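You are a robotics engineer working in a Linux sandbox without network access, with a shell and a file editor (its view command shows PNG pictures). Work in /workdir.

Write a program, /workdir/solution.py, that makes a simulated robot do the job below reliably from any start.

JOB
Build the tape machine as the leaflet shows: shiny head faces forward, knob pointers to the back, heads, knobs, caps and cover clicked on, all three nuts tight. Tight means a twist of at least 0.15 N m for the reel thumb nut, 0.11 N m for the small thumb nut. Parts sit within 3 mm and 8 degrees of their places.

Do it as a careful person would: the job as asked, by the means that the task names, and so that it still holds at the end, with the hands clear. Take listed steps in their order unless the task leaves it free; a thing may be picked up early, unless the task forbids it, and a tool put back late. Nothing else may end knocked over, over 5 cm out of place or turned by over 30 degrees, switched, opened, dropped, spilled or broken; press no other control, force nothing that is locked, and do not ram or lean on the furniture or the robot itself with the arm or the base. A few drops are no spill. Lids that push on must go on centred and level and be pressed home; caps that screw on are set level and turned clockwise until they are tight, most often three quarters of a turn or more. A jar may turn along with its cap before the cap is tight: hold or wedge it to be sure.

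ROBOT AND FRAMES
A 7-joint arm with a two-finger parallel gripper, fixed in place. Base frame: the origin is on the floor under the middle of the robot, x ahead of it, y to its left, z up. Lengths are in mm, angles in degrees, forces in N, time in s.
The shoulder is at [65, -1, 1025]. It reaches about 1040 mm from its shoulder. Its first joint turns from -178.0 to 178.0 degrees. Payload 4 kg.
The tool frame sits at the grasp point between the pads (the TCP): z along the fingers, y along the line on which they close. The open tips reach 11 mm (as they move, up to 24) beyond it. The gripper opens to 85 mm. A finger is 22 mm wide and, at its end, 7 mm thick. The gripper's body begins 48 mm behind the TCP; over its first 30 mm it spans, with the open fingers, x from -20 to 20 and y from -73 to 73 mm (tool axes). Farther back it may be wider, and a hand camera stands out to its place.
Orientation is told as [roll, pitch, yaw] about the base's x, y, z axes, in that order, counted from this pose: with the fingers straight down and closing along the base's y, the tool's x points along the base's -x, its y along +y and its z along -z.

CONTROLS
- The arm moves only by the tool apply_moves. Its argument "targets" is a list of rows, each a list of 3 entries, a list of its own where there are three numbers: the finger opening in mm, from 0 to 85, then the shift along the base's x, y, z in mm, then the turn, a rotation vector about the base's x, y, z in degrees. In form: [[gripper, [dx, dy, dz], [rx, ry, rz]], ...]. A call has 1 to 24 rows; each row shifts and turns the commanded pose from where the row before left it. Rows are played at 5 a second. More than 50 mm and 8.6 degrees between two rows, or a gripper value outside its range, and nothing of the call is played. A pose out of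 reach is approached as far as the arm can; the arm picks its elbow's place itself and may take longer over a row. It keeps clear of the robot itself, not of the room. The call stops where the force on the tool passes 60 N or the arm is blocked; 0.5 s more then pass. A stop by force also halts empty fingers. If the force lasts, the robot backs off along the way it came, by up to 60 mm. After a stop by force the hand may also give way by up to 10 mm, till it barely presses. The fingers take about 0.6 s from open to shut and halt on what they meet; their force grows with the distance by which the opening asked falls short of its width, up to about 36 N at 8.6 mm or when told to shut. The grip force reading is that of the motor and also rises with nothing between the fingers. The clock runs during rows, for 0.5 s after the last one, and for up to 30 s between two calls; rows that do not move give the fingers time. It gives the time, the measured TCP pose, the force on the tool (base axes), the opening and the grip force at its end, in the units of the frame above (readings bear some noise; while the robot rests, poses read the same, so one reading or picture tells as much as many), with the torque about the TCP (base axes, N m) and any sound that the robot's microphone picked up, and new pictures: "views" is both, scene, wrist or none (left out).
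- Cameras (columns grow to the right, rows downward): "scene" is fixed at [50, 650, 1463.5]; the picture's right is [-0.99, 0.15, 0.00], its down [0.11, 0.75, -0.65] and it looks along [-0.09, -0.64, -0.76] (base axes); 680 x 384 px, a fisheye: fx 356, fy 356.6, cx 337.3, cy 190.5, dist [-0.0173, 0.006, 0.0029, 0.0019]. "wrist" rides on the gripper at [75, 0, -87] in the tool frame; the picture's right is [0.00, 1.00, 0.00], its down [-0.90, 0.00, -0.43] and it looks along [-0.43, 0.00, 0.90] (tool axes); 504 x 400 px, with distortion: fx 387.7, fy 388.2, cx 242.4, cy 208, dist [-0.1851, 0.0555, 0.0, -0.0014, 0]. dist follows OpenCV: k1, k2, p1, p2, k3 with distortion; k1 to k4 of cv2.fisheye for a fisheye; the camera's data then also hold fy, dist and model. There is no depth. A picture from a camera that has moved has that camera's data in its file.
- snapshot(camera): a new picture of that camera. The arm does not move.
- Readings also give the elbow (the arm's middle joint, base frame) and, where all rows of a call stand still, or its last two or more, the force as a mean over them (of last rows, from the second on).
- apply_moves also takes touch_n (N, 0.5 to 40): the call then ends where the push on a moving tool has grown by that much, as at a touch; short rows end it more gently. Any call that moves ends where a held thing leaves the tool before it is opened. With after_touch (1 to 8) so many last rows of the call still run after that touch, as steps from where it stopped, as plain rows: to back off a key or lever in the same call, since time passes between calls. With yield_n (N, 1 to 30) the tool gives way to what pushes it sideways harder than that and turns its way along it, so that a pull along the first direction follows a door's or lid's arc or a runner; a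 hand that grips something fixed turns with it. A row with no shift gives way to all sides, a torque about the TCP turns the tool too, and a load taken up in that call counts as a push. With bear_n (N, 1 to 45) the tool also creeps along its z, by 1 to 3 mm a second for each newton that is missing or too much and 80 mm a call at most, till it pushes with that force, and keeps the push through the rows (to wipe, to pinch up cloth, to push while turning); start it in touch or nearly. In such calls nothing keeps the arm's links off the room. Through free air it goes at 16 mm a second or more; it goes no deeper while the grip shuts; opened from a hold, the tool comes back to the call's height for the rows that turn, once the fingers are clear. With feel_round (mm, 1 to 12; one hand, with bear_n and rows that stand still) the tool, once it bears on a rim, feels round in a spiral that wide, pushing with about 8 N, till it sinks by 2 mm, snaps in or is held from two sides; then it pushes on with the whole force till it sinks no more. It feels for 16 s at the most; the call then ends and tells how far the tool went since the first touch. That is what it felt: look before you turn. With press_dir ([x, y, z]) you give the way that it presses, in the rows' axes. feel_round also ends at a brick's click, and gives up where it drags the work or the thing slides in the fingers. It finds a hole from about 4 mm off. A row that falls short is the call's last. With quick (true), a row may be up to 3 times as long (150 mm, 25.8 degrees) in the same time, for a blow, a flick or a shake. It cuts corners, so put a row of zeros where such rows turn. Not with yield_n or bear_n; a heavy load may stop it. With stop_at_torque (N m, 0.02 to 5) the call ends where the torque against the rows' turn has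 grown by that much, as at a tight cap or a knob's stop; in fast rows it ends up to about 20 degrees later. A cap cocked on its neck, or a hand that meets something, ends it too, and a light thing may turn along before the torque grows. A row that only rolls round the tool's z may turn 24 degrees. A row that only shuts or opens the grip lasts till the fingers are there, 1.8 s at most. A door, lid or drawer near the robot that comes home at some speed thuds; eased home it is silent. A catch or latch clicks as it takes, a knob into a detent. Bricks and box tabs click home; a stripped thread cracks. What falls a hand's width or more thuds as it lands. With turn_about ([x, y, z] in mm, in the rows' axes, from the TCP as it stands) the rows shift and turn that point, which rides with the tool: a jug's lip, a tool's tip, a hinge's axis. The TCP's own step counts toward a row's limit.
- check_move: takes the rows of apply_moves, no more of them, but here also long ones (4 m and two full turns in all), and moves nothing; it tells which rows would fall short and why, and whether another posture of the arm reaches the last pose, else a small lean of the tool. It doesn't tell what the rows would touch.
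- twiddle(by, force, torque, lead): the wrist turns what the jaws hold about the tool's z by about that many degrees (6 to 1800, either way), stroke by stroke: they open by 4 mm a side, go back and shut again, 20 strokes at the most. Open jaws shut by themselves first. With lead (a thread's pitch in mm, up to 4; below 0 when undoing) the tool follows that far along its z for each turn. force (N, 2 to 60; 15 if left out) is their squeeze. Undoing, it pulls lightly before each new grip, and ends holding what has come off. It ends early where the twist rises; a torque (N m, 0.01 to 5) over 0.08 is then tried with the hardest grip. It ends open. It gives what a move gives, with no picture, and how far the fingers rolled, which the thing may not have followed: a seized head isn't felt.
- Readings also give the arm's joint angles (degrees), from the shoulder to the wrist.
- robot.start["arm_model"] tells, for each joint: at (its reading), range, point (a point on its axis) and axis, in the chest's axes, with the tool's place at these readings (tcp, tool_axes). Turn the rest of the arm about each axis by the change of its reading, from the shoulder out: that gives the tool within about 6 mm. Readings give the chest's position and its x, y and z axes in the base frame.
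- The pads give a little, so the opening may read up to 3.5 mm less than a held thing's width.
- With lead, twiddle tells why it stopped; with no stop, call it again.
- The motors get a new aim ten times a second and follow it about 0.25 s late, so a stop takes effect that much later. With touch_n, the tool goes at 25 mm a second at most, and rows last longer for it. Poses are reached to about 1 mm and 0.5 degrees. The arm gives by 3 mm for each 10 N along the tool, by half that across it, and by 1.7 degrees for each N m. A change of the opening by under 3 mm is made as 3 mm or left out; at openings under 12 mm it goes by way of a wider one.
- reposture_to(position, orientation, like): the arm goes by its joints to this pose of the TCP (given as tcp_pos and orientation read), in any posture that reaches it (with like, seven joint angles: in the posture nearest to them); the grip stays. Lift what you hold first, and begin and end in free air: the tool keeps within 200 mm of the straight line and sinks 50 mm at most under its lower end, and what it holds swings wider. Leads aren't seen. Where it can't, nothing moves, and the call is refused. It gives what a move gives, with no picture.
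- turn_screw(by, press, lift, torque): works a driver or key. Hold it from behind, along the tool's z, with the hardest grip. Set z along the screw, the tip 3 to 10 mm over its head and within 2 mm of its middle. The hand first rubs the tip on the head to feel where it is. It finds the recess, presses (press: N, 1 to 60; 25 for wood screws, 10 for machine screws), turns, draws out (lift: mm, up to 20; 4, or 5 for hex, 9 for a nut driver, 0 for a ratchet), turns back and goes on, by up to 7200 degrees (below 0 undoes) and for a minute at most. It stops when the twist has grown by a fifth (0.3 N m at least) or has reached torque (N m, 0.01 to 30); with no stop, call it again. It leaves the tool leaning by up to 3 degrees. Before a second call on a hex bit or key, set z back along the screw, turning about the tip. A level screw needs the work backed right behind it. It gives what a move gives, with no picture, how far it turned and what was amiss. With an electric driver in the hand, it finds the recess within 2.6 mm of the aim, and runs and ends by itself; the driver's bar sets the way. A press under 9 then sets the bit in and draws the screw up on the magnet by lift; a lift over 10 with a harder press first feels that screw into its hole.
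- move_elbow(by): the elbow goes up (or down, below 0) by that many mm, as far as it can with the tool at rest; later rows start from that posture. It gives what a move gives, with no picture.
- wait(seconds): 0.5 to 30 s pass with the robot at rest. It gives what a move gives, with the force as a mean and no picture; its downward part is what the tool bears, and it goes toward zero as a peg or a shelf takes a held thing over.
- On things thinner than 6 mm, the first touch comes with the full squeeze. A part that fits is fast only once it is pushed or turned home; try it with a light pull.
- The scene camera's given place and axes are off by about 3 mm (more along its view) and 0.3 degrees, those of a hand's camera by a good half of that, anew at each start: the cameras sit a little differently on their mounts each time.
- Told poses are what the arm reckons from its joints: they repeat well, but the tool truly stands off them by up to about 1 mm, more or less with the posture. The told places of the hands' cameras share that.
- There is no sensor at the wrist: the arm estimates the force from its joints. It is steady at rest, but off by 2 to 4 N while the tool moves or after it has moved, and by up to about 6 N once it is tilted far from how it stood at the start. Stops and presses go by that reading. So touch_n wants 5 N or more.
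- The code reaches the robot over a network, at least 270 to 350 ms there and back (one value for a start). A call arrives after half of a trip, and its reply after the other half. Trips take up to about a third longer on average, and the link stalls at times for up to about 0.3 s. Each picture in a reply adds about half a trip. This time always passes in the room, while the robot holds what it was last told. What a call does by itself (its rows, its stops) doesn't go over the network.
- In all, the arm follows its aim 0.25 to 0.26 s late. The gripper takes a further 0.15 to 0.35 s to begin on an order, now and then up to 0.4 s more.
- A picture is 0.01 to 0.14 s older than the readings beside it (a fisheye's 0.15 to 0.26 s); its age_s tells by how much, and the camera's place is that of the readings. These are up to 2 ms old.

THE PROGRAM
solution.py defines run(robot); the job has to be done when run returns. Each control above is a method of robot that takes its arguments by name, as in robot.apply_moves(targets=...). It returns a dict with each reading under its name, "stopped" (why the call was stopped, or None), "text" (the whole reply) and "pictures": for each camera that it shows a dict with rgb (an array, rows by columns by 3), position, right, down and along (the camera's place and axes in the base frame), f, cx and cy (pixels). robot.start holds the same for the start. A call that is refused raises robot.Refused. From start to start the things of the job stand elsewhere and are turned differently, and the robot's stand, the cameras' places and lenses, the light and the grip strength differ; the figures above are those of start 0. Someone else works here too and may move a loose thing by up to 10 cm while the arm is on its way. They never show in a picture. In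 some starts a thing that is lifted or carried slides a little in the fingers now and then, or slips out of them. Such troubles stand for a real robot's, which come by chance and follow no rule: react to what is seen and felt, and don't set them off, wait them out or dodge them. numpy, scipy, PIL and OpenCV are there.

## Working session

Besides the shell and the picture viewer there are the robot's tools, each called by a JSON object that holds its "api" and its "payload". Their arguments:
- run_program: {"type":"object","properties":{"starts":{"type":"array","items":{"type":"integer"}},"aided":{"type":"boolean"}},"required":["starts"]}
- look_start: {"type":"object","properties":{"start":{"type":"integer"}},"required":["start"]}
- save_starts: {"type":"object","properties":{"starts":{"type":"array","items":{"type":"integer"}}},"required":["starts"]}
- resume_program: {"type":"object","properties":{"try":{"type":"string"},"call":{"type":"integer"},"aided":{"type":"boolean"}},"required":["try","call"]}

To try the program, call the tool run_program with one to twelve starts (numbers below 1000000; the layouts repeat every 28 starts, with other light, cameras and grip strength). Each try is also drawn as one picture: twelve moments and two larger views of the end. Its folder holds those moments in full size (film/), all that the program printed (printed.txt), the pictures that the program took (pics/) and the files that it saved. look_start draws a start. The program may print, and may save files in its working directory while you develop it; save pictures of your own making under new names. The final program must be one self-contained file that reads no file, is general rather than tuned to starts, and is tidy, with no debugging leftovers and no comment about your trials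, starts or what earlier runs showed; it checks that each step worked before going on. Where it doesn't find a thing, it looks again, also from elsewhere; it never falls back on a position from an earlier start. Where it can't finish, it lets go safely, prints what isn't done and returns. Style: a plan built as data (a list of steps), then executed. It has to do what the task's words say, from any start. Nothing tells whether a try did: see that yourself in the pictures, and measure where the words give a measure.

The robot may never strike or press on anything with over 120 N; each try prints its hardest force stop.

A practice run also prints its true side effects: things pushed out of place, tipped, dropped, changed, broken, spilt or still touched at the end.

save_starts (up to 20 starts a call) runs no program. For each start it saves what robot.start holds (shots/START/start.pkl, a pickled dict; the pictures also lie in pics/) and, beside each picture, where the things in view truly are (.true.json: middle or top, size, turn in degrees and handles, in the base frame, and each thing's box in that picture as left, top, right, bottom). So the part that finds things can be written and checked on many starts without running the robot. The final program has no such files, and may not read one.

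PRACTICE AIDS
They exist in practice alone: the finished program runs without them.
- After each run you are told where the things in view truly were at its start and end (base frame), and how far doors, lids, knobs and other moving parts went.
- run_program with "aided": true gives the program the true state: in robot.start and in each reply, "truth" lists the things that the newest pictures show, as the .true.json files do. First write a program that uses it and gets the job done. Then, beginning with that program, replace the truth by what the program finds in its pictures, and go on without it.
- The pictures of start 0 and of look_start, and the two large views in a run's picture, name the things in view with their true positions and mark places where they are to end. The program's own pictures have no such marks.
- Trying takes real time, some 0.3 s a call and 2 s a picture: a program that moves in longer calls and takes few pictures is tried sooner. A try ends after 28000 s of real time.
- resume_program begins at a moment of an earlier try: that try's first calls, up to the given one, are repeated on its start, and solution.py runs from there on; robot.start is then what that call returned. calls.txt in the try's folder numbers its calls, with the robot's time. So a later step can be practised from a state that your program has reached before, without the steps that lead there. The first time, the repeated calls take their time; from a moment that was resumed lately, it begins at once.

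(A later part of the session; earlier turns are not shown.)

```bash
cd /workdir && cat src/50_arm.py src/60_bench.py src/70_scout.py
```

```text
# ---------------------------------------------------------------- the arm

SHOULDER = np.array([60.0, 0.0, 1025.0])
WRIST = (0.0, 0.0, 309.5)
NEAREST, FARTHEST = 262.0, 716.0      # how far the wrist may be from the shoulder
BODY_BOXES = np.array([[(-38, -66, 62), (38, 66, 145)],        # gripper
                       [(-102, -26, 74), (-20, 26, 125)],      # hand camera
                       [(-85, -48, 135), (47, 48, 200)],       # flange
                       [(-47, -47, 200), (47, 47, 350)]], float)


class Trouble(Exception):
    """Something did not go as it should."""


def bearing(point):
    return np.degrees(np.arctan2(point[1] - SHOULDER[1], point[0] - SHOULDER[0]))


def distance_out(point):
    return length(point[:2] - SHOULDER[:2])


def around(radius, angle, z):
    return np.array([*(SHOULDER[:2] + radius * np.array([np.cos(np.radians(angle)), np.sin(np.radians(angle))])), z])


def stretch(hand):
    return length(carry(hand, WRIST) - SHOULDER)


def reachable(hand):
    return NEAREST <= stretch(hand) <= FARTHEST


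def twist_of(hand):
    """The hand's turn against the arm; the last joint has its stops at 0 and 360."""
    return (yaw_of(hand) - bearing(place_of(hand))) % 360


def eased(hand):
    """A pose in free air, leaned outward or inward as far as the arm needs to reach it."""
    outward = pose(*place_of(hand), bearing(place_of(hand)))
    way = -1 if stretch(hand) > FARTHEST else 1
    for lean in np.arange(0, 50, 0.5):
        leaned = outward @ pose(pitch=way * lean) @ inverse(outward) @ hand
        if reachable(leaned):
            break
    return leaned


def aimed(target, distance, yaw, pitch):
    """The hand's pose from which its camera has a point in the middle of its picture."""
    sight = carry(pose(yaw=yaw, pitch=pitch), np.array([-75, 0, 87]) + distance * np.array([0.43, 0, -0.903]))
    return pose(*(target - sight), yaw, pitch)


def clearance(hand, opening, obstacles, load=()):
    """The least distance of any obstacle point from the hand and its load's boxes; below 0 inside."""
    points = carry(inverse(hand), obstacles[length(obstacles[:, :2] - hand[:2, 3]) < 330])
    boxes = np.vstack([BODY_BOXES, finger_boxes(opening), *load])
    room = 4.0 * (np.arange(len(boxes)) < len(BODY_BOXES))
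    headroom = min(30.0, hand[2, 3] + (BODY_BOXES * hand[2, :3]).min(1).sum(1).min() - BENCH_Z - 8)
    points = points[(np.abs(points[:, :2]) < 130).all(1) & (points[:, 2] > -75)]
    if not len(points):
        return headroom
    beyond = np.maximum(boxes[:, None, 0] - points, points - boxes[:, None, 1])
    distances = length(np.maximum(beyond, 0)) + np.minimum(beyond.max(-1), 0)
    return min(headroom, (distances.min(1) - room).min())


class Arm:
    def __init__(self, robot):
        self.robot = robot
        self.reply = robot.start
        self.opening = min(85.0, self.width)
        self.lens = np.zeros(10)
        self.clicked = False     # whether the last catch to be heard took or let go
        self.load = None         # the part in the fingers, with its pose in the hand's frame
        self.left_at = None      # where the last part was when it left the fingers

    @property
    def hand(self):
        return pose(*self.reply["tcp_pos"], *self.reply["orientation"][::-1])

    @property
    def width(self):
        return self.reply["gripper_width"]

    @property
    def carried(self):
        return self.hand @ self.load.frame

    def unload(self):
        self.left_at, self.load = self.carried, None

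    def call(self, control, **arguments):
        before = self.width
        self.reply = getattr(self.robot, control)(**arguments)
        heard = str(self.reply.get("heard"))
        if "snap" in heard or "pop" in heard:
            self.clicked = heard.rfind("snap") > heard.rfind("pop")
        if self.load and (self.width < before - 4 or "left the tool" in str(self.reply["stopped"])):
            self.unload()
            raise Trouble("the part slipped out of the fingers")
        return self.reply

    def rows(self, poses, step):
        rows, last = [], self.hand
        for target in poses:
            shift, turn = place_of(target) - place_of(last), turn_between(last, target)
            count = int(max(length(shift) / step, length(turn) / 8.4)) + 1
            rows += [[float(self.opening), (shift / count).tolist(), (turn / count).tolist()]] * count
            last = target
        return rows

    def still(self, count):
        return [[float(self.opening), [0, 0, 0], [0, 0, 0]]] * count

    def move(self, *poses, step=48.0, rest=0, look=False, **options):
        """Goes straight through some poses; a stop ends the move."""
        rows = self.rows(poses, step) + self.still(rest + 2 * look)
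        for first in range(0, len(rows), 24):
            views = "wrist" if look and first + 24 >= len(rows) else "none"
            self.call("apply_moves", targets=rows[first:first + 24], views=views, **options)
            if self.reply["stopped"]:
                break
        return self.view() if look else self.reply

    def view(self):
        if "wrist" not in (self.reply.get("pictures") or {}):
            self.reply = {**self.reply, "pictures": self.robot.snapshot(camera="wrist")["pictures"]}
        return View(self.reply, self.lens)

    def set_fingers(self, opening, look=False):
        self.opening = float(np.clip(opening, 0, 85))
        self.call("apply_moves", targets=self.still(3), views="wrist" if look else "none")
        return self.view() if look else self.reply

    def bear(self, force, rows=4, **options):
        return self.call("apply_moves", targets=self.still(rows), bear_n=force, **options)

    def settle(self, target, tolerance=0.15):
        for _ in range(3):
            if length(place_of(self.hand) - place_of(target)) < tolerance:
                break
            self.move(target, rest=1)

    def contorted(self):
        return abs(wrap(self.reply["joint angles"][0] - bearing(carry(self.hand, WRIST)))) > 50

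    def unfold(self, height):
        """Brings the arm into its plain posture, the elbow up, in free air."""
        x, y, _ = place_of(self.hand)
        self.move(eased(pose(x, y, max(height, self.hand[2, 3]), yaw_of(self.hand))))
        angle = np.clip(bearing((x, y)), -80, 80)
        self.call("reposture_to", position=around(400, angle, height).tolist(),
                  orientation=[0, 0, wrap(angle + 180)], like=[angle, 15, 0, 80, 0, 85, 0])

    def polar(self, hand, twist):
        roll, pitch, _ = Rotation.from_matrix(hand[:3, :3]).as_euler("xyz", degrees=True)
        return np.array([distance_out(place_of(hand)), bearing(place_of(hand)), hand[2, 3], twist, pitch, roll])

    def route(self, goal, height, inner=None):
        """The poses on a way to a goal: up to a height, round the arm's foot, and down."""
        def whole(hand):
            return Rotation.from_matrix(hand[:3, :3]).as_euler("xyz", degrees=True)[2] - bearing(place_of(hand))

        joint = self.reply["joint angles"][6] + 180
        start = self.polar(self.hand, joint + wrap(whole(self.hand) - joint))
        end = self.polar(goal, whole(goal) % 360)
        stations = np.array([start, start, start, end, end, end])
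        stations[1:-1, 2] = np.maximum(stations[1:-1, 2], height)
        if inner:
            stations[2:4, 0] = np.minimum(stations[2:4, 0], inner)
        poses = []
        for a, b in zip(stations, stations[1:]):
            shift, change = b - a, np.abs(b - a)
            far = length([change[0], change[2], np.radians(change[1]) * max(a[0], b[0])])
            count = int(np.ceil(max(far / 46, length([shift[1] + shift[3], shift[4], shift[5]]) / 8) - 1e-3))
            for radius, angle, z, twist, pitch, roll in np.linspace(a, b, count + 1)[1:]:
                poses.append(eased(pose(*around(radius, angle, z), angle + twist, pitch, roll)))
        return poses[:-1] + [goal]


# ---------------------------------------------------------------- what stands on the bench

LEAFLET_HALF, LEAFLET_DEPTH, LEAFLET_HEIGHT = 212.0, 193.0, 266.0
LEAFLET_LEAN = 135.0     # how far its top lies behind its foot, which is its frame's x axis
LEAFLET_FACE, LEAFLET_PROP = (
    np.array([(x, foot + (LEAFLET_LEAN - foot) * share, LEAFLET_HEIGHT * share)
              for x, share in grid(span(LEAFLET_HALF, 13.25), np.linspace(0, 1, 22))]) for foot in (0, LEAFLET_DEPTH))
LEAFLET_LOOK = Look(0, 5.0, (CREAM, patch(205, 0, 5, y=6)), patch(210, 5, 10, y=-15),
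                    [(CREAM, grid([-203, -198, 198, 203], [5, 10])), (BARE, grid([-225, -220, 220, 225], [0, 10]))])

CHASSIS_TOP = rectangle(-162, 162, -112, 112, 2, step=5.0)[:, :3]
CHASSIS_POINTS = np.vstack(
    [CHASSIS_TOP - (0, 0, depth) for depth in (0, 17, 34, 52)]
    + [circle(radius, z, x=x, y=y, count=6)[:, :3] for x, y, radius, height in POSTS
       for z in np.arange(height, 0, -10)])
BENCH_PLACES = grid(span(800, 10), span(800, 10), [BENCH_Z]).reshape(161, 161, 3)
NEAR = 330.0     # from this distance on, a view tells like parts apart


@dataclass(eq=False)
class Part:
    kind: Kind
    frame: np.ndarray
    score: float = 1.0
    view: View = None    # the view that showed it from close by

    def points(self):
        return carry(self.frame, self.kind.body)

    def covers(self, point, margin=0.0):
        local = np.abs(carry(inverse(self.frame), point)[:2])
        if self.kind.flats:
            return (local < np.array(self.kind.size[:2]) / 2 + margin).all()
        return length(local) < self.kind.radius + margin

    def overlaps(self, other):
        return any(a.covers(place_of(b.frame), 0.6 * b.kind.size[1] / 2) for a, b in ((self, other), (other, self)))


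def distinct(parts):
    kept = []
    for part in sorted(parts, key=lambda each: -each.score):
        if not any(part.overlaps(other) for other in kept):
            kept.append(part)
    return kept


def find_deck(views):
    """The deck's pose if the views show it, or None."""
    for frame, _ in scan(views, DECK_LOOK, DECK_Z, (380, 0), 600, np.arange(0, 360, 4.0), least=0.12)[:1]:
        view = max(views, key=lambda each: each.shows(carry(frame, DECK_OUTLINE[:, :3])).sum())
        frame, _ = view.search(DECK_OUTLINE, frame, 12, 1.5, span(4, 0.7))
        frame = refine([view], DECK_OUTLINE, frame, (3, 3, 0, 1))
        if view.score(DECK_OUTLINE, frame) > 0.33:
            return frame
    return None


@dataclass
class Bench:
    deck: np.ndarray = None
    leaflet: np.ndarray = None
    bare: np.ndarray = None      # for each of BENCH_PLACES, whether the top was seen there
    loose: list = field(default_factory=list)
    built: list = field(default_factory=list)

    def seat(self, step):
        return self.deck @ pose(*step.seat)

    def mounted(self):
        return [Part(step.kind, self.seat(step)) for step in self.built]

    def obstacles(self, but=None):
        clouds = [part.points() for part in self.loose + self.mounted() if part is not but]
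        for frame, points in ((self.deck, CHASSIS_POINTS), (self.leaflet, LEAFLET_FACE), (self.leaflet, LEAFLET_PROP)):
            if frame is not None:
                clouds.append(carry(frame, points))
        return np.vstack(clouds + [np.zeros((0, 3))])

    def top_in(self, view):
        """The view less the machine and the leaflet."""
        bodies = [carry(self.deck, CHASSIS_TOP)] + [part.points() for part in self.mounted()]
        return view.without(bodies + ([] if self.leaflet is None else [carry(self.leaflet, LEAFLET_FACE)]))

    def over_deck(self, point):
        return (np.abs(carry(inverse(self.deck), point)[:2]) < (162, 112)).all()

    def map_out(self, views):
        """Finds the leaflet and the bare top in the views of a survey."""
        self.leaflet = None
        tops = [self.top_in(view) for view in views]
        for frame, _ in scan(tops, LEAFLET_LOOK, BENCH_Z, self.deck[:2, 3], 650, np.arange(0, 360, 2.0), least=0.45)[:1]:
            self.leaflet = frame
        self.bare = paint_maps([self.top_in(view) for view in views], [BARE], BENCH_PLACES)[0] > 0.5

    def observe(self, view):
        """Brings the list of loose parts up to what a view shows."""
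        def near(frame):
            return length(view.eye - place_of(frame)) < NEAR

        top = self.top_in(view)
        found = [Part(kind, frame, score, view if near(frame) else None)
                 for kind in KINDS for frame, score in spot(top, kind, BENCH_Z) if not self.over_deck(place_of(frame))]
        kept = [part for part in self.loose if not (near(part.frame) and top.shows(part.points()).all())]
        self.loose = distinct(kept + found)

    def bears(self, points):
        """Whether there is bench under all of some points."""
        top = cv2.morphologyEx(self.bare.astype(np.uint8), cv2.MORPH_CLOSE, np.ones((13, 13)))
        return sample(top, (points[:, 1::-1] - BENCH_PLACES[0, 0, :2]) / 10).all()

    def free_spots(self, radius):
        """Places on the bare top, within easy reach, where nothing lies within a radius."""
        cells = int(radius / 10) + 1
        disc = cv2.getStructuringElement(cv2.MORPH_ELLIPSE, (2 * cells + 1,) * 2)
        bare = cv2.morphologyEx(self.bare.astype(np.uint8), cv2.MORPH_CLOSE, np.ones((3, 3)))
        places = BENCH_PLACES[cv2.erode(bare, disc) > 0]
        out = length(places[:, :2] - SHOULDER[:2])
        places = places[(out > 340) & (out < 660) & (places[:, 0] > SHOULDER[0])]
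        return places[KDTree(self.obstacles()[:, :2]).query(places[:, :2])[0] > radius]


# ---------------------------------------------------------------- getting about and looking

SURVEY_HEIGHT = 1075.0
WAYS = ((895.0, None), (935.0, None), (895.0, 420.0), (SURVEY_HEIGHT + 20, None))    # height, and how far in
# A survey's stations: how far out they look, their bearing from the machine's, and the hand's twist and pitch.
SURVEY = ([(390, angle, 20, 12) for angle in (-51, -17, 17, 51)]
          + [(690, angle, 180, 33) for angle in (52, 26, 0, -26, -52)])
# The views that the camera is calibrated with: twist, pitch, distance and the point on the deck.
DECK_VIEWS = ((120, 0, 260, (-50, -30)), (50, 0, 300, (0, -20)), (90, 15, 240, (40, -40)),
              (180, -10, 280, (0, -20)), (250, 0, 200, (10, -60)), (310, 0, 300, (0, -20)))


class Scout:
    """Takes the hand about the bench and keeps track of what stands on it."""

    def __init__(self, robot):
        self.arm = Arm(robot)
        self.bench = Bench()
        self.tone = None

    def load_boxes(self):
        if self.arm.load is None:
            return ()
        points = self.arm.load.points()
        return [[(points.min(0), points.max(0))]]

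    def way_to(self, goal):
        """The clearest route to a pose, and its clearance."""
        if self.arm.contorted():
            self.arm.unfold(SURVEY_HEIGHT + 25)
        obstacles, ways = self.bench.obstacles(), []
        for height, inner in WAYS:
            route = self.arm.route(goal, height if self.bench.deck is not None else SURVEY_HEIGHT, inner)
            room = min(clearance(hand, self.arm.opening, obstacles, self.load_boxes()) for hand in route)
            ways.append((route, room))
            if room > 12:
                break
        return max(ways, key=lambda way: way[1])

    def go(self, goal, look=False, route=None):
        if route is None:
            route, room = self.way_to(goal)
            if room < 0:
                raise Trouble("there is no clear way")
        self.arm.move(*route, look=look)
        if self.arm.reply["stopped"] or length(place_of(self.arm.hand) - place_of(goal)) > 6:
            raise Trouble("the arm did not get where it was going")

    def look(self, goal, route=None):
        self.go(goal, True, route)
        return self.view()

    def view(self):
        view = self.arm.view()
        view = view.without([] if self.arm.load is None else [carry(view.hand, self.arm.load.points())])
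        return view.balance(bench_tone([view]) if self.tone is None else self.tone)

    def look_down(self, radius, angle, twist, pitch):
        """A view from high above a place on the bench."""
        angle = np.clip(angle, -95, 95)
        goal = eased(aimed(around(radius, angle, BENCH_Z), 455, angle + twist, pitch))
        self.arm.move(*self.arm.route(goal, SURVEY_HEIGHT), look=True)
        return self.view()

    def find_machine(self):
        """Looks round, from the nearest side on, till the deck shows."""
        here, views = bearing(place_of(self.arm.hand)), []
        angles = sorted((-60, -30, 0, 30, 60), key=lambda angle: abs(angle - 0.7 * here))
        for radius, twist, pitch, angle in [(*ring, angle) for ring in ((470, 20, 3), (640, 180, 30)) for angle in angles]:
            views.append(self.look_down(radius, angle, twist, pitch))
            deck = find_deck(views[-3:])
            if deck is not None:
                self.bench.deck = deck
                return
        raise Trouble("the chassis is nowhere to be seen")

    def survey(self, further=0.0, aside=0.0):
        """Views of the whole bench."""
        middle = bearing(place_of(self.bench.deck)) + aside
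        return [self.look_down(radius + further, middle + angle, *turn) for radius, angle, *turn in SURVEY]

    def calibrate(self, wide_views):
        bench = self.bench
        edges = carry(bench.deck, DECK_OUTLINE[:, :3])
        views = [max(wide_views, key=lambda view: view.shows(edges).sum())]
        for twist, pitch, distance, point in DECK_VIEWS:
            yaw = bearing(place_of(bench.deck)) + twist
            goal = eased(aimed(carry(bench.deck, (*point, 0)), distance, yaw, pitch))
            route, room = self.way_to(goal)
            if room > 12:
                views.append(self.look(goal, route))
        bench.deck = calibrate(views, bench.deck, self.arm.lens)
        if np.median([view.score(DECK_OUTLINE, bench.deck) for view in views]) < 0.35:
            raise Trouble("the deck's edges do not fit the pictures")

    def take_stock(self):
        """Finds the machine, the leaflet and the parts, and calibrates the hand camera."""
        self.arm.opening = 85.0
        self.arm.unfold(SURVEY_HEIGHT + 25)
        self.find_machine()
        views = self.survey()
        self.tone = bench_tone(views)
        views = [view.balance(self.tone) for view in views]
        self.bench.map_out(views)
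        self.calibrate(views)
        self.bench.map_out(views)
        for view in views:
            self.bench.observe(view)
```

```bash
cd /workdir && cat src/80_build.py; cat dev/rec.py dev/e8.py
```

```text
# ---------------------------------------------------------------- handling the parts

PLAY = 8.0     # how much wider than a part the fingers open


@dataclass
class Grip:
    hand: np.ndarray     # the hand's pose in the part's frame
    width: float
    skew: float = 0.0    # how far the closing fingers turn the part

    @property
    def opening(self):
        return self.width * (1 + 0.8 * abs(np.sin(np.radians(self.skew)))) + PLAY

    def on(self, part):
        return part.frame @ pose(y=part.kind.middle, yaw=self.skew) @ pose(y=-part.kind.middle) @ self.hand


def grip_choices(kind):
    """The ways to grip a kind: straight from above, leaned, and askew, off its middle or rolled as well."""
    def grips(step, leans, rolls=(0,), skews=(0,), shifts=(0,)):
        return [Grip(pose(x=shift) @ kind.hold(turn, lean, roll), kind.width(turn), skew)
                for turn in kind.flats or range(0, 360, step) for lean, roll, skew, shift in grid(leans, rolls, skews, shifts)]

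    leans = span(48, 6)
    odd = {"shifts": span(56, 28)} if kind.symmetry == 180 else {"skews": span(24, 12)} if kind.flats else {}
    rolls = [roll for roll in span(12, 6) if not roll or (kind.width() + 11) * abs(roll) / 57 < kind.wall - 5]
    return grips(10, [0]), grips(15, leans), grips(30, leans, rolls, **odd)


def hover_over(hand, kind):
    return raised(hand, 50 + kind.radius)


def unease(hand, opening, obstacles):
    """How ill it suits the arm to come down into a pose; infinite if it cannot."""
    twist = abs(twist_of(hand) - 180)
    if twist > 160 or not (reachable(hand) and reachable(raised(hand, 60))):
        return np.inf
    room = min(clearance(raised(hand, height), opening, obstacles) for height in (0, 12, 30, 60))
    lean = np.degrees(np.arccos(min(1.0, hand[2, 2])))
    return np.inf if room < 1.5 else max(0, twist - 60) / 25 + lean / 8 - min(room, 10)


def level(hand):
    return pose(*place_of(hand), yaw_of(hand))


class Builder(Scout):
    def seating(self, step, seat, grip, obstacles):
        """Of the turns in which a part fits its seat, the easiest for a grip: its unease and the part's pose."""
        frames = [seat @ pose(yaw=turn) for turn in range(0, 360, step.kind.symmetry or 10)]
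        return min(((unease(frame @ grip.hand, grip.opening, obstacles), frame) for frame in frames),
                   key=lambda each: each[0])

    def choose_grip(self, part, step):
        """The best grip on a part, and whether that will also do to mount it."""
        obstacles, seat = self.bench.obstacles(part), self.bench.seat(step)

        def taking(grip):
            hand = grip.on(part)
            return (unease(hand, grip.opening, obstacles) + abs(grip.skew) / 12
                    + abs(wrap(yaw_of(hand) - yaw_of(self.arm.hand))) / 300)

        def mounting(grip):
            return taking(grip) + (self.seating(step, seat, grip, obstacles)[0] if part.kind.symmetry else 0)

        choices = grip_choices(part.kind)
        for grips, cost in [(choices[0], mounting)] + [(grips, taking) for grips in choices]:
            costs = [cost(grip) for grip in grips]
            if min(costs) < np.inf:
                return grips[np.argmin(costs)], cost is mounting
        return None, False

    def choose_drag(self, part):
        """Where the shut fingertips can bear on a part, and a way that takes it to where it can be gripped."""
        kind, obstacles = part.kind, self.bench.obstacles(part)
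        grips, others = sum(grip_choices(kind)[:2], [])[::1 if kind.flats else 7], KDTree(obstacles)
        top = carry(part.frame, (0, kind.middle, kind.height))
        hands = [pose(*top, yaw) @ pose(pitch=lean) @ pose(-11 * np.sign(lean), 0, tip_depth(0))
                 for yaw, lean in grid(span(170, 20), span(45, 15))]
        hands = sorted((hand for hand in hands if unease(hand, 0, obstacles) < np.inf),
                       key=lambda hand: unease(hand, 0, obstacles))
        for way in sorted(grid(span(160, 20), span(160, 20), [0]), key=length):
            stages = [pose(*way * share) for share in (0.25, 0.5, 0.75, 1)]
            points = np.vstack([carry(stage, part.points()) for stage in stages])
            if not self.bench.bears(points) or others.query(points)[0].min() < min(8, others.query(part.points())[0].min()):
                continue
            moved = Part(kind, stages[-1] @ part.frame)
            if any(unease(grip.on(moved), grip.opening + 8, obstacles) < 5 for grip in grips):
                for hand in hands:
                    if all(unease(stage @ hand, 0, obstacles) < np.inf for stage in stages):
                        return hand, way
        raise Trouble(f"there is no room to grip the {kind.name}")

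    def drag(self, part, hand, way):
        arm = self.arm
        arm.set_fingers(0)
        arm.move(raised(hand, 30), raised(hand, 10))
        arm.move(raised(hand, -3), step=2, touch_n=6)
        arm.move(pose(*way) @ arm.hand, step=5, bear_n=8, press_dir=[0, 0, -1])
        part.frame = pose(*way) @ part.frame
        arm.move(raised(arm.hand, 45))

    def look_over(self, point, distance):
        """Looks at a point from straight above, and notes the parts that show."""
        goals = [eased(aimed(point, distance, bearing(point) + twist, 12)) for twist in (180, 120, 240)]
        goal, route, room = max(((goal, *self.way_to(goal)) for goal in goals), key=lambda way: min(way[2], 12))
        if room > 0:
            self.bench.observe(self.look(goal, route))

    def seek(self, kind, last):
        """Looks ever wider for a kind that is not where it was thought to be."""
        bench = self.bench

        def searches():
            if last is not None:
                yield self.look_over(last, 310)
            for part in sorted(bench.loose, key=lambda part: abs(part.kind.radius - kind.radius)):
                if part in bench.loose and part.view is None and abs(part.kind.radius - kind.radius) < 3:
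                    yield self.look_over(place_of(part.frame), 230)
            for further, aside in ((0, 0), (60, 13), (-60, -13)):
                yield [bench.observe(view) for view in self.survey(further, aside)]

        self.arm.opening = 85.0
        for _ in searches():
            if any(part.kind is kind for part in bench.loose):
                return
        raise Trouble(f"no {kind.name} is to be seen")

    def fetch(self, step):
        """Takes up a part for a step; one that lies awkwardly is first moved to a better place."""
        kind, bench, arm = step.kind, self.bench, self.arm
        view = last = None
        for _ in range(14):
            if not any(part.kind is kind for part in bench.loose):
                self.seek(kind, last)
            part = max((part for part in bench.loose if part.kind is kind),
                       key=lambda part: part.score + (view is not None and part.view is view))
            last = place_of(part.frame)
            grip, straight = self.choose_grip(part, step)
            hand, way = (grip.on(part), None) if grip else self.choose_drag(part)
            hover = hover_over(hand, kind)
            arm.opening = grip.opening if grip else 40.0
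            if (view is None or part.view is not view or gap(hover, arm.hand) > 25
                    or length(turn_between(hover, arm.hand)) > 25):
                view = self.look(hover)
                bench.loose.remove(part)
                bench.observe(view)
                continue
            if grip:
                self.take(part, grip)
                if straight:
                    return
                self.put_down(step)
            else:
                self.drag(part, hand, way)
            view = None
        raise Trouble(f"the {kind.name} could not be taken up")

    def refit(self, view, kind, frame, reaches=(5.0, 3.0, 2.0, 1.5)):
        frame = refine([view], kind.outline, frame, (2, 2, 0, 5 * bool(kind.symmetry)), reaches)
        return frame, view.score(kind.outline, frame)

    def take(self, part, grip):
        arm, kind = self.arm, part.kind
        hand = grip.on(part)
        arm.move(raised(hand, 45))
        arm.move(raised(hand, 3), step=10, touch_n=10)
        if arm.reply["stopped"]:
            raise Trouble("something is in the way of the fingers")
        arm.move(hand, look=True)
        frame, edges = self.refit(self.view(), kind, part.frame)
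        self.note('low', place_of(frame) - place_of(part.frame), edges)
        if edges < 0.3:
            raise Trouble(f"the {kind.name} is no longer there")
        arm.settle(grip.on(Part(kind, frame)), 0.8)
        arm.set_fingers(0)
        if not -4 < arm.width - grip.width < 3:
            arm.set_fingers(grip.opening)
            raise Trouble(f"the fingers did not close on the {kind.name}")
        # The fingers centre the part between them and square it, if it has flats.
        seen, held = inverse(arm.hand) @ frame, inverse(grip.hand)
        if not kind.flats:
            held = held @ pose(yaw=yaw_of(inverse(held) @ seen))
        held[[0, 2], 3] = seen[[0, 2], 3]
        self.bench.loose.remove(part)
        arm.load = Part(kind, held)
        self.note('held', place_of(held), place_of(seen)[1], arm.width)
        arm.move(raised(arm.hand, 25), step=13)

    @property
    def grip(self):
        return Grip(inverse(self.arm.load.frame), self.arm.width)

    def let_go(self):
        self.arm.unload()
        self.arm.set_fingers(self.arm.width + PLAY)

    def check_load(self):
        """Measures in a picture how far the load has slid down in the fingers."""
        arm, outline = self.arm, self.arm.load.kind.outline
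        view, slides = arm.view(), np.arange(-1, 12, 0.25)
        scores = np.array([view.score(outline, raised(arm.carried, -slide)) for slide in slides])
        slide = slides[(scores + 0.1 * (slides == 0)).argmax()]
        frame = raised(arm.carried, -slide)
        fitted, edges = self.refit(view, arm.load.kind, frame, (2.0, 1.5))
        self.note('slide', slide, slides[scores.argmax()], scores[4], scores.max(), 'fit', place_of(inverse(arm.hand) @ fitted) - place_of(inverse(arm.hand) @ frame), wrap(yaw_of(fitted) - yaw_of(frame)), edges)
        arm.load.frame = inverse(arm.hand) @ frame
        if edges < 0.25:
            raise Trouble("the part has shifted in the fingers")

    def put_down(self, step):
        """Sets the load on a free spot from which it can be taken straight to its seat."""
        arm, bench, kind, grip = self.arm, self.bench, self.arm.load.kind, self.grip
        obstacles, here = bench.obstacles(), arm.carried
        fitting = [each for each in grip_choices(kind)[0]
                   if not kind.symmetry or self.seating(step, bench.seat(step), each, obstacles)[0] < np.inf]
        spots = np.vstack([sorted(bench.free_spots(kind.radius + room), key=lambda p: length(p - place_of(here)))[:300:10]
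                           or np.zeros((0, 3)) for room in (55, 35, 20)])
        for spot_, turn in ((spot_, turn) for spot_ in spots for turn in (0, 30, -30, 60, -60, 90, -90)):
            frame = pose(*spot_, yaw_of(here) + bearing(spot_) - bearing(place_of(here)) + turn)
            if (unease(frame @ grip.hand, grip.opening, obstacles) < 0
                    and any(unease(frame @ each.hand, each.opening, obstacles) < 0 for each in fitting)):
                break
        else:
            raise Trouble("there is no free spot on the bench")
        hand = frame @ grip.hand
        self.go(raised(hand, 35))
        arm.move(raised(hand, 12))
        arm.move(raised(hand, -5), step=2, touch_n=6)
        self.let_go()
        bench.loose.append(Part(kind, frame))
        arm.move(raised(arm.hand, 45))

    # ------------------------------------------------------------ mounting

    def sight_deck(self, view):
        """The deck's pose as a view has it, which also takes out the arm's own error there."""
        view = view.without(part.points() for part in self.bench.mounted())
        deck = refine([view], DECK_OUTLINE, self.bench.deck, (1, 1, 0, 0.2))
        shown = view.shows(carry(deck, DECK_OUTLINE[:, :3]))
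        self.note('deck', place_of(deck) - place_of(self.bench.deck), shown.sum(), view.score(DECK_OUTLINE[shown], deck))
        return deck

    def bring(self, step):
        """Carries the load over its seat; gives the seat as it is seen from there."""
        arm, bench = self.arm, self.bench
        cost, frame = self.seating(step, bench.seat(step), self.grip, bench.obstacles())
        turn = inverse(bench.seat(step)) @ frame
        self.go(level(raised(frame @ self.grip.hand, step.rise + 40)), look=True)
        self.check_load()
        return self.sight_deck(self.view()) @ pose(*step.seat) @ turn

    def insert(self, step, seat):
        """Lowers the load on to its post, feeling for the hole where it catches."""
        arm = self.arm
        enough = 2.5 if step.kind.fit == "loose" else step.rise - 2.0

        def is_on():
            if arm.carried[2, 3] - seat[2, 3] > enough:
                self.check_load()
            self.note('at', place_of(inverse(pose(*place_of(seat), yaw_of(arm.hand))) @ arm.carried), wrap(yaw_of(arm.carried) - yaw_of(seat)))
            return arm.carried[2, 3] - seat[2, 3] < enough and gap(arm.carried, seat) < 3

        for _ in range(2):
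            hand = level(seat @ self.grip.hand)
            hand = pose(*(place_of(seat) - place_of(hand @ arm.load.frame))) @ hand
            arm.move(raised(hand, step.rise + 15))
            arm.move(raised(hand, step.rise + 5), step=4)
            for _ in range(3):
                arm.move(raised(hand, -4), step=2.5, touch_n=6)
                arm.bear(10)
                if is_on():
                    return
                arm.bear(12, feel_round=3)
                self.note('felt')
                if is_on():
                    return
                if gap(arm.carried, seat) > 3:
                    break
                hand = pose(*arm.hand[:2, 3], hand[2, 3], yaw_of(hand))
            arm.move(level(raised(arm.hand, seat[2, 3] + step.rise + 20 - arm.carried[2, 3])), step=10)
        raise Trouble(f"the {step.kind.name} does not go on")

    def press(self, top, forces):
        """Presses on a point with shut fingertips, ever harder till it clicks; gives how high it then stands."""
        arm = self.arm
        hand = pose(*top, yaw_of(arm.hand)) @ pose(z=tip_depth(0))
        arm.move(pose(*arm.hand[:2, 3], hand[2, 3] + 22, yaw_of(hand)))
        arm.set_fingers(0)
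        arm.move(raised(hand, 22), raised(hand, 9))
        arm.move(raised(hand, -4), step=2, touch_n=6)
        for force in forces:
            arm.bear(force, 6)
            if arm.clicked:
                break
        arm.bear(6, 5)
        height = arm.hand[2, 3] - hand[2, 3]
        self.note('press', height, arm.clicked)
        arm.move(raised(arm.hand, 24))
        return height

    def click_on(self, step, seat):
        arm = self.arm
        for force in (16, 24):
            if not arm.clicked:
                arm.bear(force, 6)
        self.note('in grip', arm.clicked, place_of(inverse(seat) @ arm.carried))
        arm.bear(2, 6)
        self.let_go()
        top = carry(seat, (0, 0, step.kind.height))
        if self.press(top, (8,) if arm.clicked else (24, 34, 45)) > 1.5:
            raise Trouble(f"the {step.kind.name} does not go home")

    def screw_on(self, step, seat):
        arm, kind = self.arm, step.kind
        arm.bear(4)
        arm.unload()
        for _ in range(5):
            arm.call("twiddle", by=1800, lead=1.0, torque=1.4 * kind.torque, force=20)
            arm.opening = kind.width() + PLAY
            if arm.reply["stopped"]:
                break
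        tight = "twist" in str(arm.reply["stopped"])
        if self.press(carry(seat, (0, 0, kind.height)), ()) > 1.5 or not tight:
            raise Trouble(f"the {kind.name} is not tight")

    def sits_right(self, step, seat):
        kind = step.kind
        self.arm.opening = max(self.arm.opening, min(85.0, kind.size[1] + PLAY))
        self.arm.move(level(pose(*seat[:2, 3], seat[2, 3] + step.rise + kind.height + 50, yaw_of(self.arm.hand))), look=True)
        frame, edges = sharpen(self.view(), kind, seat)
        self.note('result', place_of(inverse(seat) @ frame), wrap(yaw_of(frame) - yaw_of(seat)), edges)
        return edges > 0.38 and gap(frame, seat) < 2.5 and abs(wrap(yaw_of(frame) - yaw_of(seat))) < 7

    def mount(self, step):
        arm = self.arm
        self.fetch(step)
        seat = self.bring(step)
        arm.clicked = False
        self.insert(step, seat)
        if step.kind.fit == "click":
            self.click_on(step, seat)
        elif step.kind.fit == "screw":
            self.screw_on(step, seat)
        else:
            arm.bear(2, 6)
            self.let_go()
        if not self.sits_right(step, seat):
            raise Trouble(f"the {step.kind.name} does not sit right")
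        self.bench.built.append(step)

# ---- dev only
import pickle, time, os, traceback
np.set_printoptions(suppress=True,precision=2,linewidth=200)
class Rec:
    def __init__(s,robot,verbose=False):
        s.r=robot; s.start=robot.start; s.Refused=robot.Refused; s.n=0; s.truth={}; s.verbose=verbose
        s.f=open('calls.log','w'); s.p=open('replies.pkl','wb'); s.keep('start',{},robot.start)
    def keep(s,name,kw,r):
        for t in r.get('truth',[]) or []: s.truth[(t['name'],tuple(t['centre']))]=t
        q=dict(r); q['pictures']={k:{**v,'rgb':cv2.imencode('.jpg',np.ascontiguousarray(v['rgb']),[1,97,cv2.IMWRITE_JPEG_SAMPLING_FACTOR,cv2.IMWRITE_JPEG_SAMPLING_FACTOR_444])[1]} for k,v in (r.get('pictures') or {}).items() if k=='wrist'}
        pickle.dump((s.n,name,kw,q),s.p); s.p.flush()
        k={a:b for a,b in kw.items() if a not in('targets','views')}
        if 'targets' in kw: k['d']=np.round(np.sum([t[1] for t in kw['targets']],0),1).tolist(); k['g']=round(kw['targets'][-1][0],1); k['n']=len(kw['targets'])
        known=('t:','tcp_pos','orientation','force:','mean force','torque:','gripper_width','finger_force','joint angles','elbow','chest','joints allow','pictures','stops so far')
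        ex=' | '.join(l for l in r.get('text','').split('\n') if l and not l.startswith(known))
        line=f"{s.n} t{r.get('t')} {name.replace('apply_moves','mv')} {k} -> {r.get('tcp_pos')} {r.get('orientation')} F{r.get('force')} w{r.get('gripper_width')} ff{r.get('finger_force')} {'PIC ' if q['pictures'] else ''}{ex}".replace("'",'').replace(', ',',')
        s.f.write(line+'\n'); s.f.flush()
        if s.verbose: print(line)
    def note(s,*a): s.f.write('## '+' '.join(map(str,a))+'\n'); s.f.flush()
    def __getattr__(s,name):
        def f(**kw):
            r=getattr(s.r,name)(**kw); s.n+=1; s.keep(name,kw,r); return r
        return f
def save_state(S,rb,name='state.pkl'):
    B=S.bench
    pickle.dump(dict(lens=S.arm.lens,tone=S.tone,deck=B.deck,leaflet=B.leaflet,bare=B.bare,loose=[(p.kind.name,p.frame,p.score) for p in B.loose],built=len(B.built),call=rb.n,truth=list(rb.truth.values())),open(name,'wb'))
def truth_of(S,kind,near):
    c=[t for t in S.arm.reply.get('truth') or [] if t['name']==kind.name]
    return min(c,key=lambda t:length(np.array(t['centre'][:2])-near[:2])) if c else None
def run(robot):
    rb=Rec(robot); S=Builder(rb); Builder.note=lambda s,*a: rb.note(*[round(float(x),2) if isinstance(x,(float,np.floating)) else x for x in a])
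    S.take_stock(); save_state(S,rb); A=S.arm
    for i,step in enumerate(PLAN):
        rb.note(step); save_state(S,rb,f'state{i}.pkl')
        for attempt in range(3):
            A.left_at=None
            try: S.mount(step); break
            except Trouble as e:
                print(step,'call',rb.n,e); rb.note('TROUBLE',rb.n,e)
                try:
                    A.move(raised(A.hand,50))
                    if A.load: S.put_down(step); continue
                except Trouble as e: print('   then',e); rb.note('TROUBLE',rb.n,e)
                if A.load: A.bear(2); S.let_go()
                if A.left_at is None: continue
                A.opening=85; p=place_of(A.left_at).copy(); print('   left at',p,carry(inverse(S.bench.deck),p)); p[2]=DECK_Z if S.bench.over_deck(p) else BENCH_Z
                save_state(S,rb,f'drop{rb.n}.pkl'); n0=rb.n; t=None
                for tw,pitch,d in ((180,12,310),(90,0,230),(180,0,230),(270,0,230),(20,0,230)):
                    try: S.look(eased(aimed(p,d,bearing(p)+tw,pitch)))
                    except Trouble: continue
                    t=truth_of(S,step.kind,p) or t
                    if t: p=np.array(t['centre'])
                if t: print('   lies',{k:t.get(k) for k in('centre','yaw','tilt')},carry(inverse(S.bench.deck),p)); rb.note('LIES',n0,rb.n,t)
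                if not(t and t.get('tilt',0)<5 and t['centre'][2]<760): print('   skipped'); break
                S.look_over(p,260)
    A.move(raised(A.hand,120),look=True)
    print('cpu',round(time.process_time()),'built',len(S.bench.built))
```

View /workdir/start0/pics/000_scene.png

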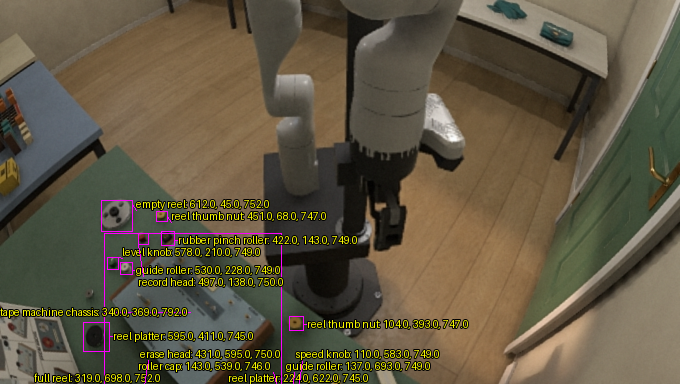

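```bash
cd /workdir && ls runs | tail -30 && for d in runs/017_*; do echo "== $d"; cut -c1-220 $d/printed.txt | head -14; done; cat tools/nt.sh tools/seg.sh tools/ed.py tools/ld.py
```

```text
016_start2803
016_start2804
016_start2805
016_start2806
016_start2807
016_start2808
016_start2809
016_start2810
016_start2811
016_start2812
017_start2801
017_start2802
017_start2803
017_start2804
017_start2805
017_start2806
017_start2807
017_start2808
017_start2809
017_start2810
017_start2811
017_start2812
018_start2814
018_start2815
018_start2816
018_start2817
018_start2818
018_start2819
018_start2820
018_start2821
== runs/017_start2801
step 2, record head call 74 the record head does not go home
   left at [496.84 476.48 801.83] [  0.43 -49.93   3.89]
   lies {'centre': [500.0, 477.0, 810.0], 'yaw': 134.0, 'tilt': 4} [ -1.39 -52.57  12.06]
   skipped
step 3, level knob call 168 the level knob does not sit right
   left at [573.63 452.95 804.56] [-69.88 -88.75   6.62]
   lies {'centre': [573.0, 451.0, 809.0], 'yaw': 130.0, 'tilt': 0} [-70.84 -86.94  11.06]
   skipped
step 5, right roller cap call 312 the roller cap does not go home
   left at [407.17 552.82 817.95] [117.65 -38.6   20.01]
   lies {'centre': [419.0, 564.0, 804.0], 'yaw': 115.0, 'tilt': 180} [117.45 -54.87   6.06]
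   skipped
cpu 80 built 15
== runs/017_start2802
step 2, erase head call 46 the erase head could not be taken up
step 2, erase head call 91 the erase head could not be taken up
step 2, erase head call 136 the erase head could not be taken up
step 4, rubber pinch roller call 289 the rubber pinch roller is no longer there
step 7, right reel platter call 433 the part slipped out of the fingers
   left at [331.67 695.58 870.21] [-142.03  177.21   72.24]
   lies {'centre': [382.0, 692.0, 745.0], 'yaw': -166.0, 'tilt': 0} [-104.2   210.59  -52.98]
step 8, empty reel call 501 the part slipped out of the fingers
   left at [601.5  339.35 765.1 ] [301.15 119.86 -32.87]
   lies {'centre': [597.0, 336.0, 752.0], 'yaw': -57.0, 'tilt': 0} [300.39 114.3  -45.98]
step 9, left reel thumb nut call 532 the part slipped out of the fingers
   left at [411.66 618.4  765.1 ] [-30.92 180.14 -32.88]
   lies {'centre': [412.0, 620.0, 747.0], 'yaw': -147.0, 'tilt': 0} [-31.83 181.5  -50.98]
cpu 262 built 17
== runs/017_start2803
step 3, level knob call 168 the level knob could not be taken up
step 3, level knob call 209 the level knob could not be taken up
step 3, level knob call 251 the level knob could not be taken up
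step 6, head cover call 407 the part has shifted in the fingers
step 9, right reel thumb nut call 556 the part slipped out of the fingers
   left at [475.83 557.28 866.49] [ 21.66 166.86  68.43]
   lies {'centre': [426.0, 609.0, 747.0], 'yaw': 11.0, 'tilt': 0} [-50.16 166.82 -51.06]
cpu 271 built 17
== runs/017_start2804
cpu 73 built 18
== runs/017_start2805
step 2, record head call 59 the record head is no longer there
cpu 81 built 18
== runs/017_start2806
step 2, record head call 47 the record head is no longer there
cpu 72 built 18
== runs/017_start2807
step 3, level knob call 163 the level knob could not be taken up
   left at [ 120.29 -649.24  740.29] [-361.67  -60.42  -57.89]
   lies {'centre': [120.0, -651.0, 749.0], 'yaw': 177.0, 'tilt': 0} [-363.15  -61.43  -49.18]
step 3, level knob call 198 the level knob could not be taken up
step 3, level knob call 228 the level knob could not be taken up
step 5, right roller cap call 336 the roller cap is no longer there
step 6, head cover call 372 the part slipped out of the fingers
   left at [ 494.96 -178.46  870.2 ] [237.49  -5.54  72.02]
   skipped
step 8, full reel call 432 the part has shifted in the fingers
step 8, full reel call 441 something is in the way of the fingers
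step 8, full reel call 469 the full reel could not be taken up
step 8, empty reel call 504 the empty reel could not be taken up
   left at [ 170.35 -621.77  762.84] [-307.21  -77.59  -35.34]
== runs/017_start2808
step 2, playback head call 118 the playback head does not sit right
   left at [402.39 309.98 803.69] [ 34.72 -50.43   5.7 ]
   lies {'centre': [389.0, 298.0, 807.0], 'yaw': -45.0, 'tilt': 90} [ 33.66 -68.37   9.01]
   skipped
cpu 101 built 17
== runs/017_start2809
step 3, level knob call 159 the level knob could not be taken up
step 3, level knob call 202 the level knob could not be taken up
step 3, level knob call 243 the level knob could not be taken up
step 7, right reel platter call 431 the part slipped out of the fingers
   left at [555.13 113.54 821.75] [75.66 44.55 23.66]
   lies {'centre': [553.0, 113.0, 805.0], 'yaw': -173.0, 'tilt': 0} [76.11 42.4   6.91]
   skipped
cpu 217 built 16
== runs/017_start2810
step 2, playback head call 104 the playback head does not go home
   left at [326.71 318.1  800.6 ] [ 32.71 -50.7    2.58]
   skipped
step 3, level knob call 162 the level knob does not sit right
   left at [228.17 363.86 804.55] [-69.42 -87.78   6.53]
   lies {'centre': [226.0, 365.0, 809.0], 'yaw': -30.0, 'tilt': 0} [-71.75 -88.5   10.97]
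   skipped
step 5, small thumb nut call 256 no small thumb nut is to be seen
step 5, small thumb nut call 290 no small thumb nut is to be seen
step 5, small thumb nut call 326 no small thumb nut is to be seen
step 5, right roller cap call 375 the roller cap does not sit right
   left at [398.19 268.86 816.55] [118.11 -35.17  18.52]
   lies {'centre': [408.0, 248.0, 805.0], 'yaw': 149.0, 'tilt': 177} [139.78 -43.03   6.97]
   skipped
== runs/017_start2811
step 2, record head call 79 the record head does not sit right
   left at [404.38 -29.52 796.74] [  0.02 -50.49  -1.27]
   lies {'centre': [408.0, -51.0, 808.0], 'yaw': -89.0, 'tilt': 0} [ 21.5  -46.88  10.  ]
   skipped
step 3, speed knob call 152 the speed knob does not sit right
   left at [366.54  87.75 799.7 ] [-117.27  -88.28    1.7 ]
   lies {'centre': [367.0, 88.0, 809.0], 'yaw': -73.0, 'tilt': 0} [-117.52  -87.82   11.  ]
   skipped
step 5, right roller cap call 282 the roller cap is no longer there
step 6, head cover call 337 the head cover could not be taken up
step 6, head cover call 376 the head cover could not be taken up
step 6, head cover call 413 the head cover could not be taken up
step 8, full reel call 453 the part slipped out of the fingers
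   left at [569.01 331.84 777.2 ] [-361.27  114.29  -20.8 ]
== runs/017_start2812
step 6, head cover call 329 the head cover does not go home
   left at [287.49 517.66 822.3 ] [  0.25 -52.33  24.11]
   skipped
cpu 101 built 17
#!/bin/bash
# notes of a run, one line per step
grep '^##' /workdir/runs/$1/calls.log | sed 's/## //' | tr '\n' ';' | sed 's/step /\n/g; s/  */ /g; s/\[ /[/g; s/ \]/]/g' | grep -E "${2:-.}" | sed "s/ 0\.\]/]/g; s/ -0\.\]/]/g" | cut -c1-${3:-420}; echo
#!/bin/bash
# seg.sh RUN from to : compact calls
awk -v a=$2 -v b=$3 '/^[0-9]/{n=$1} n>=a&&n<=b' /workdir/runs/$1/calls.log | sed 's/stopped in row [0-9]*: the force on the tool changed by as much.*/TOUCH/; s/d: \[0,0,0\],//; s/ mv / /; s/; the commanded pose.*//' | cut -c1-${4:-215}
def sub(f,*pairs):
    import glob
    p=glob.glob(f'/workdir/src/{f}*.py')[0]; s=open(p).read()
    for a,b in zip(pairs[::2],pairs[1::2]):
        if isinstance(a,tuple):
            i=s.index(a[0]); j=s.index(a[1],i+1) if a[1] else len(s); s=s[:i]+b+s[j:]
        else:
            assert s.count(a)==1,(s.count(a),a); s=s.replace(a,b)
    open(p,'w').write(s)
import pickle,glob,sys,os
os.environ.setdefault('OMP_NUM_THREADS','1')
exec(''.join(open(f).read() for f in sorted(glob.glob('/workdir/src/*.py'))))
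sys.path.insert(0,'/workdir/tools'); from mont import mont
np.set_printoptions(suppress=True,precision=2,linewidth=200)
def load(run,pics=True):
    f=open(f'/workdir/runs/{run}/replies.pkl','rb'); o=[]
    while True:
        try: n,name,kw,r=pickle.load(f)
        except Exception: return o
        if pics:
            for p in r['pictures'].values(): p['rgb']=cv2.imdecode(p['rgb'],1)
        if 'tcp_pos' not in r: r={**o[-1][3],'pictures':r['pictures'],'truth':r.get('truth')}
        o.append((n,name,kw,r))
def crop(v,outline,frame,size=230,half=None,draw=True):
    u=v.project(carry(frame,outline[:,:3])); c=(u.max(0)+u.min(0))/2; h=half or (u.max(0)-u.min(0)).max()*.8
    s=size/2/h; M=np.array([[s,0,size/2-s*c[0]],[0,s,size/2-s*c[1]]])
    im=cv2.warpAffine(np.ascontiguousarray(v.told['rgb'][...,::-1]),M,(size,size),flags=cv2.INTER_CUBIC)
    im=(255*(im/255.)**.7).astype(np.uint8)
    if draw:
        for p in (u-c)*s+size/2: cv2.circle(im,tuple((p*16).astype(int).tolist()),12,(0,255,0),-1,cv2.LINE_AA,4)
    return im
```

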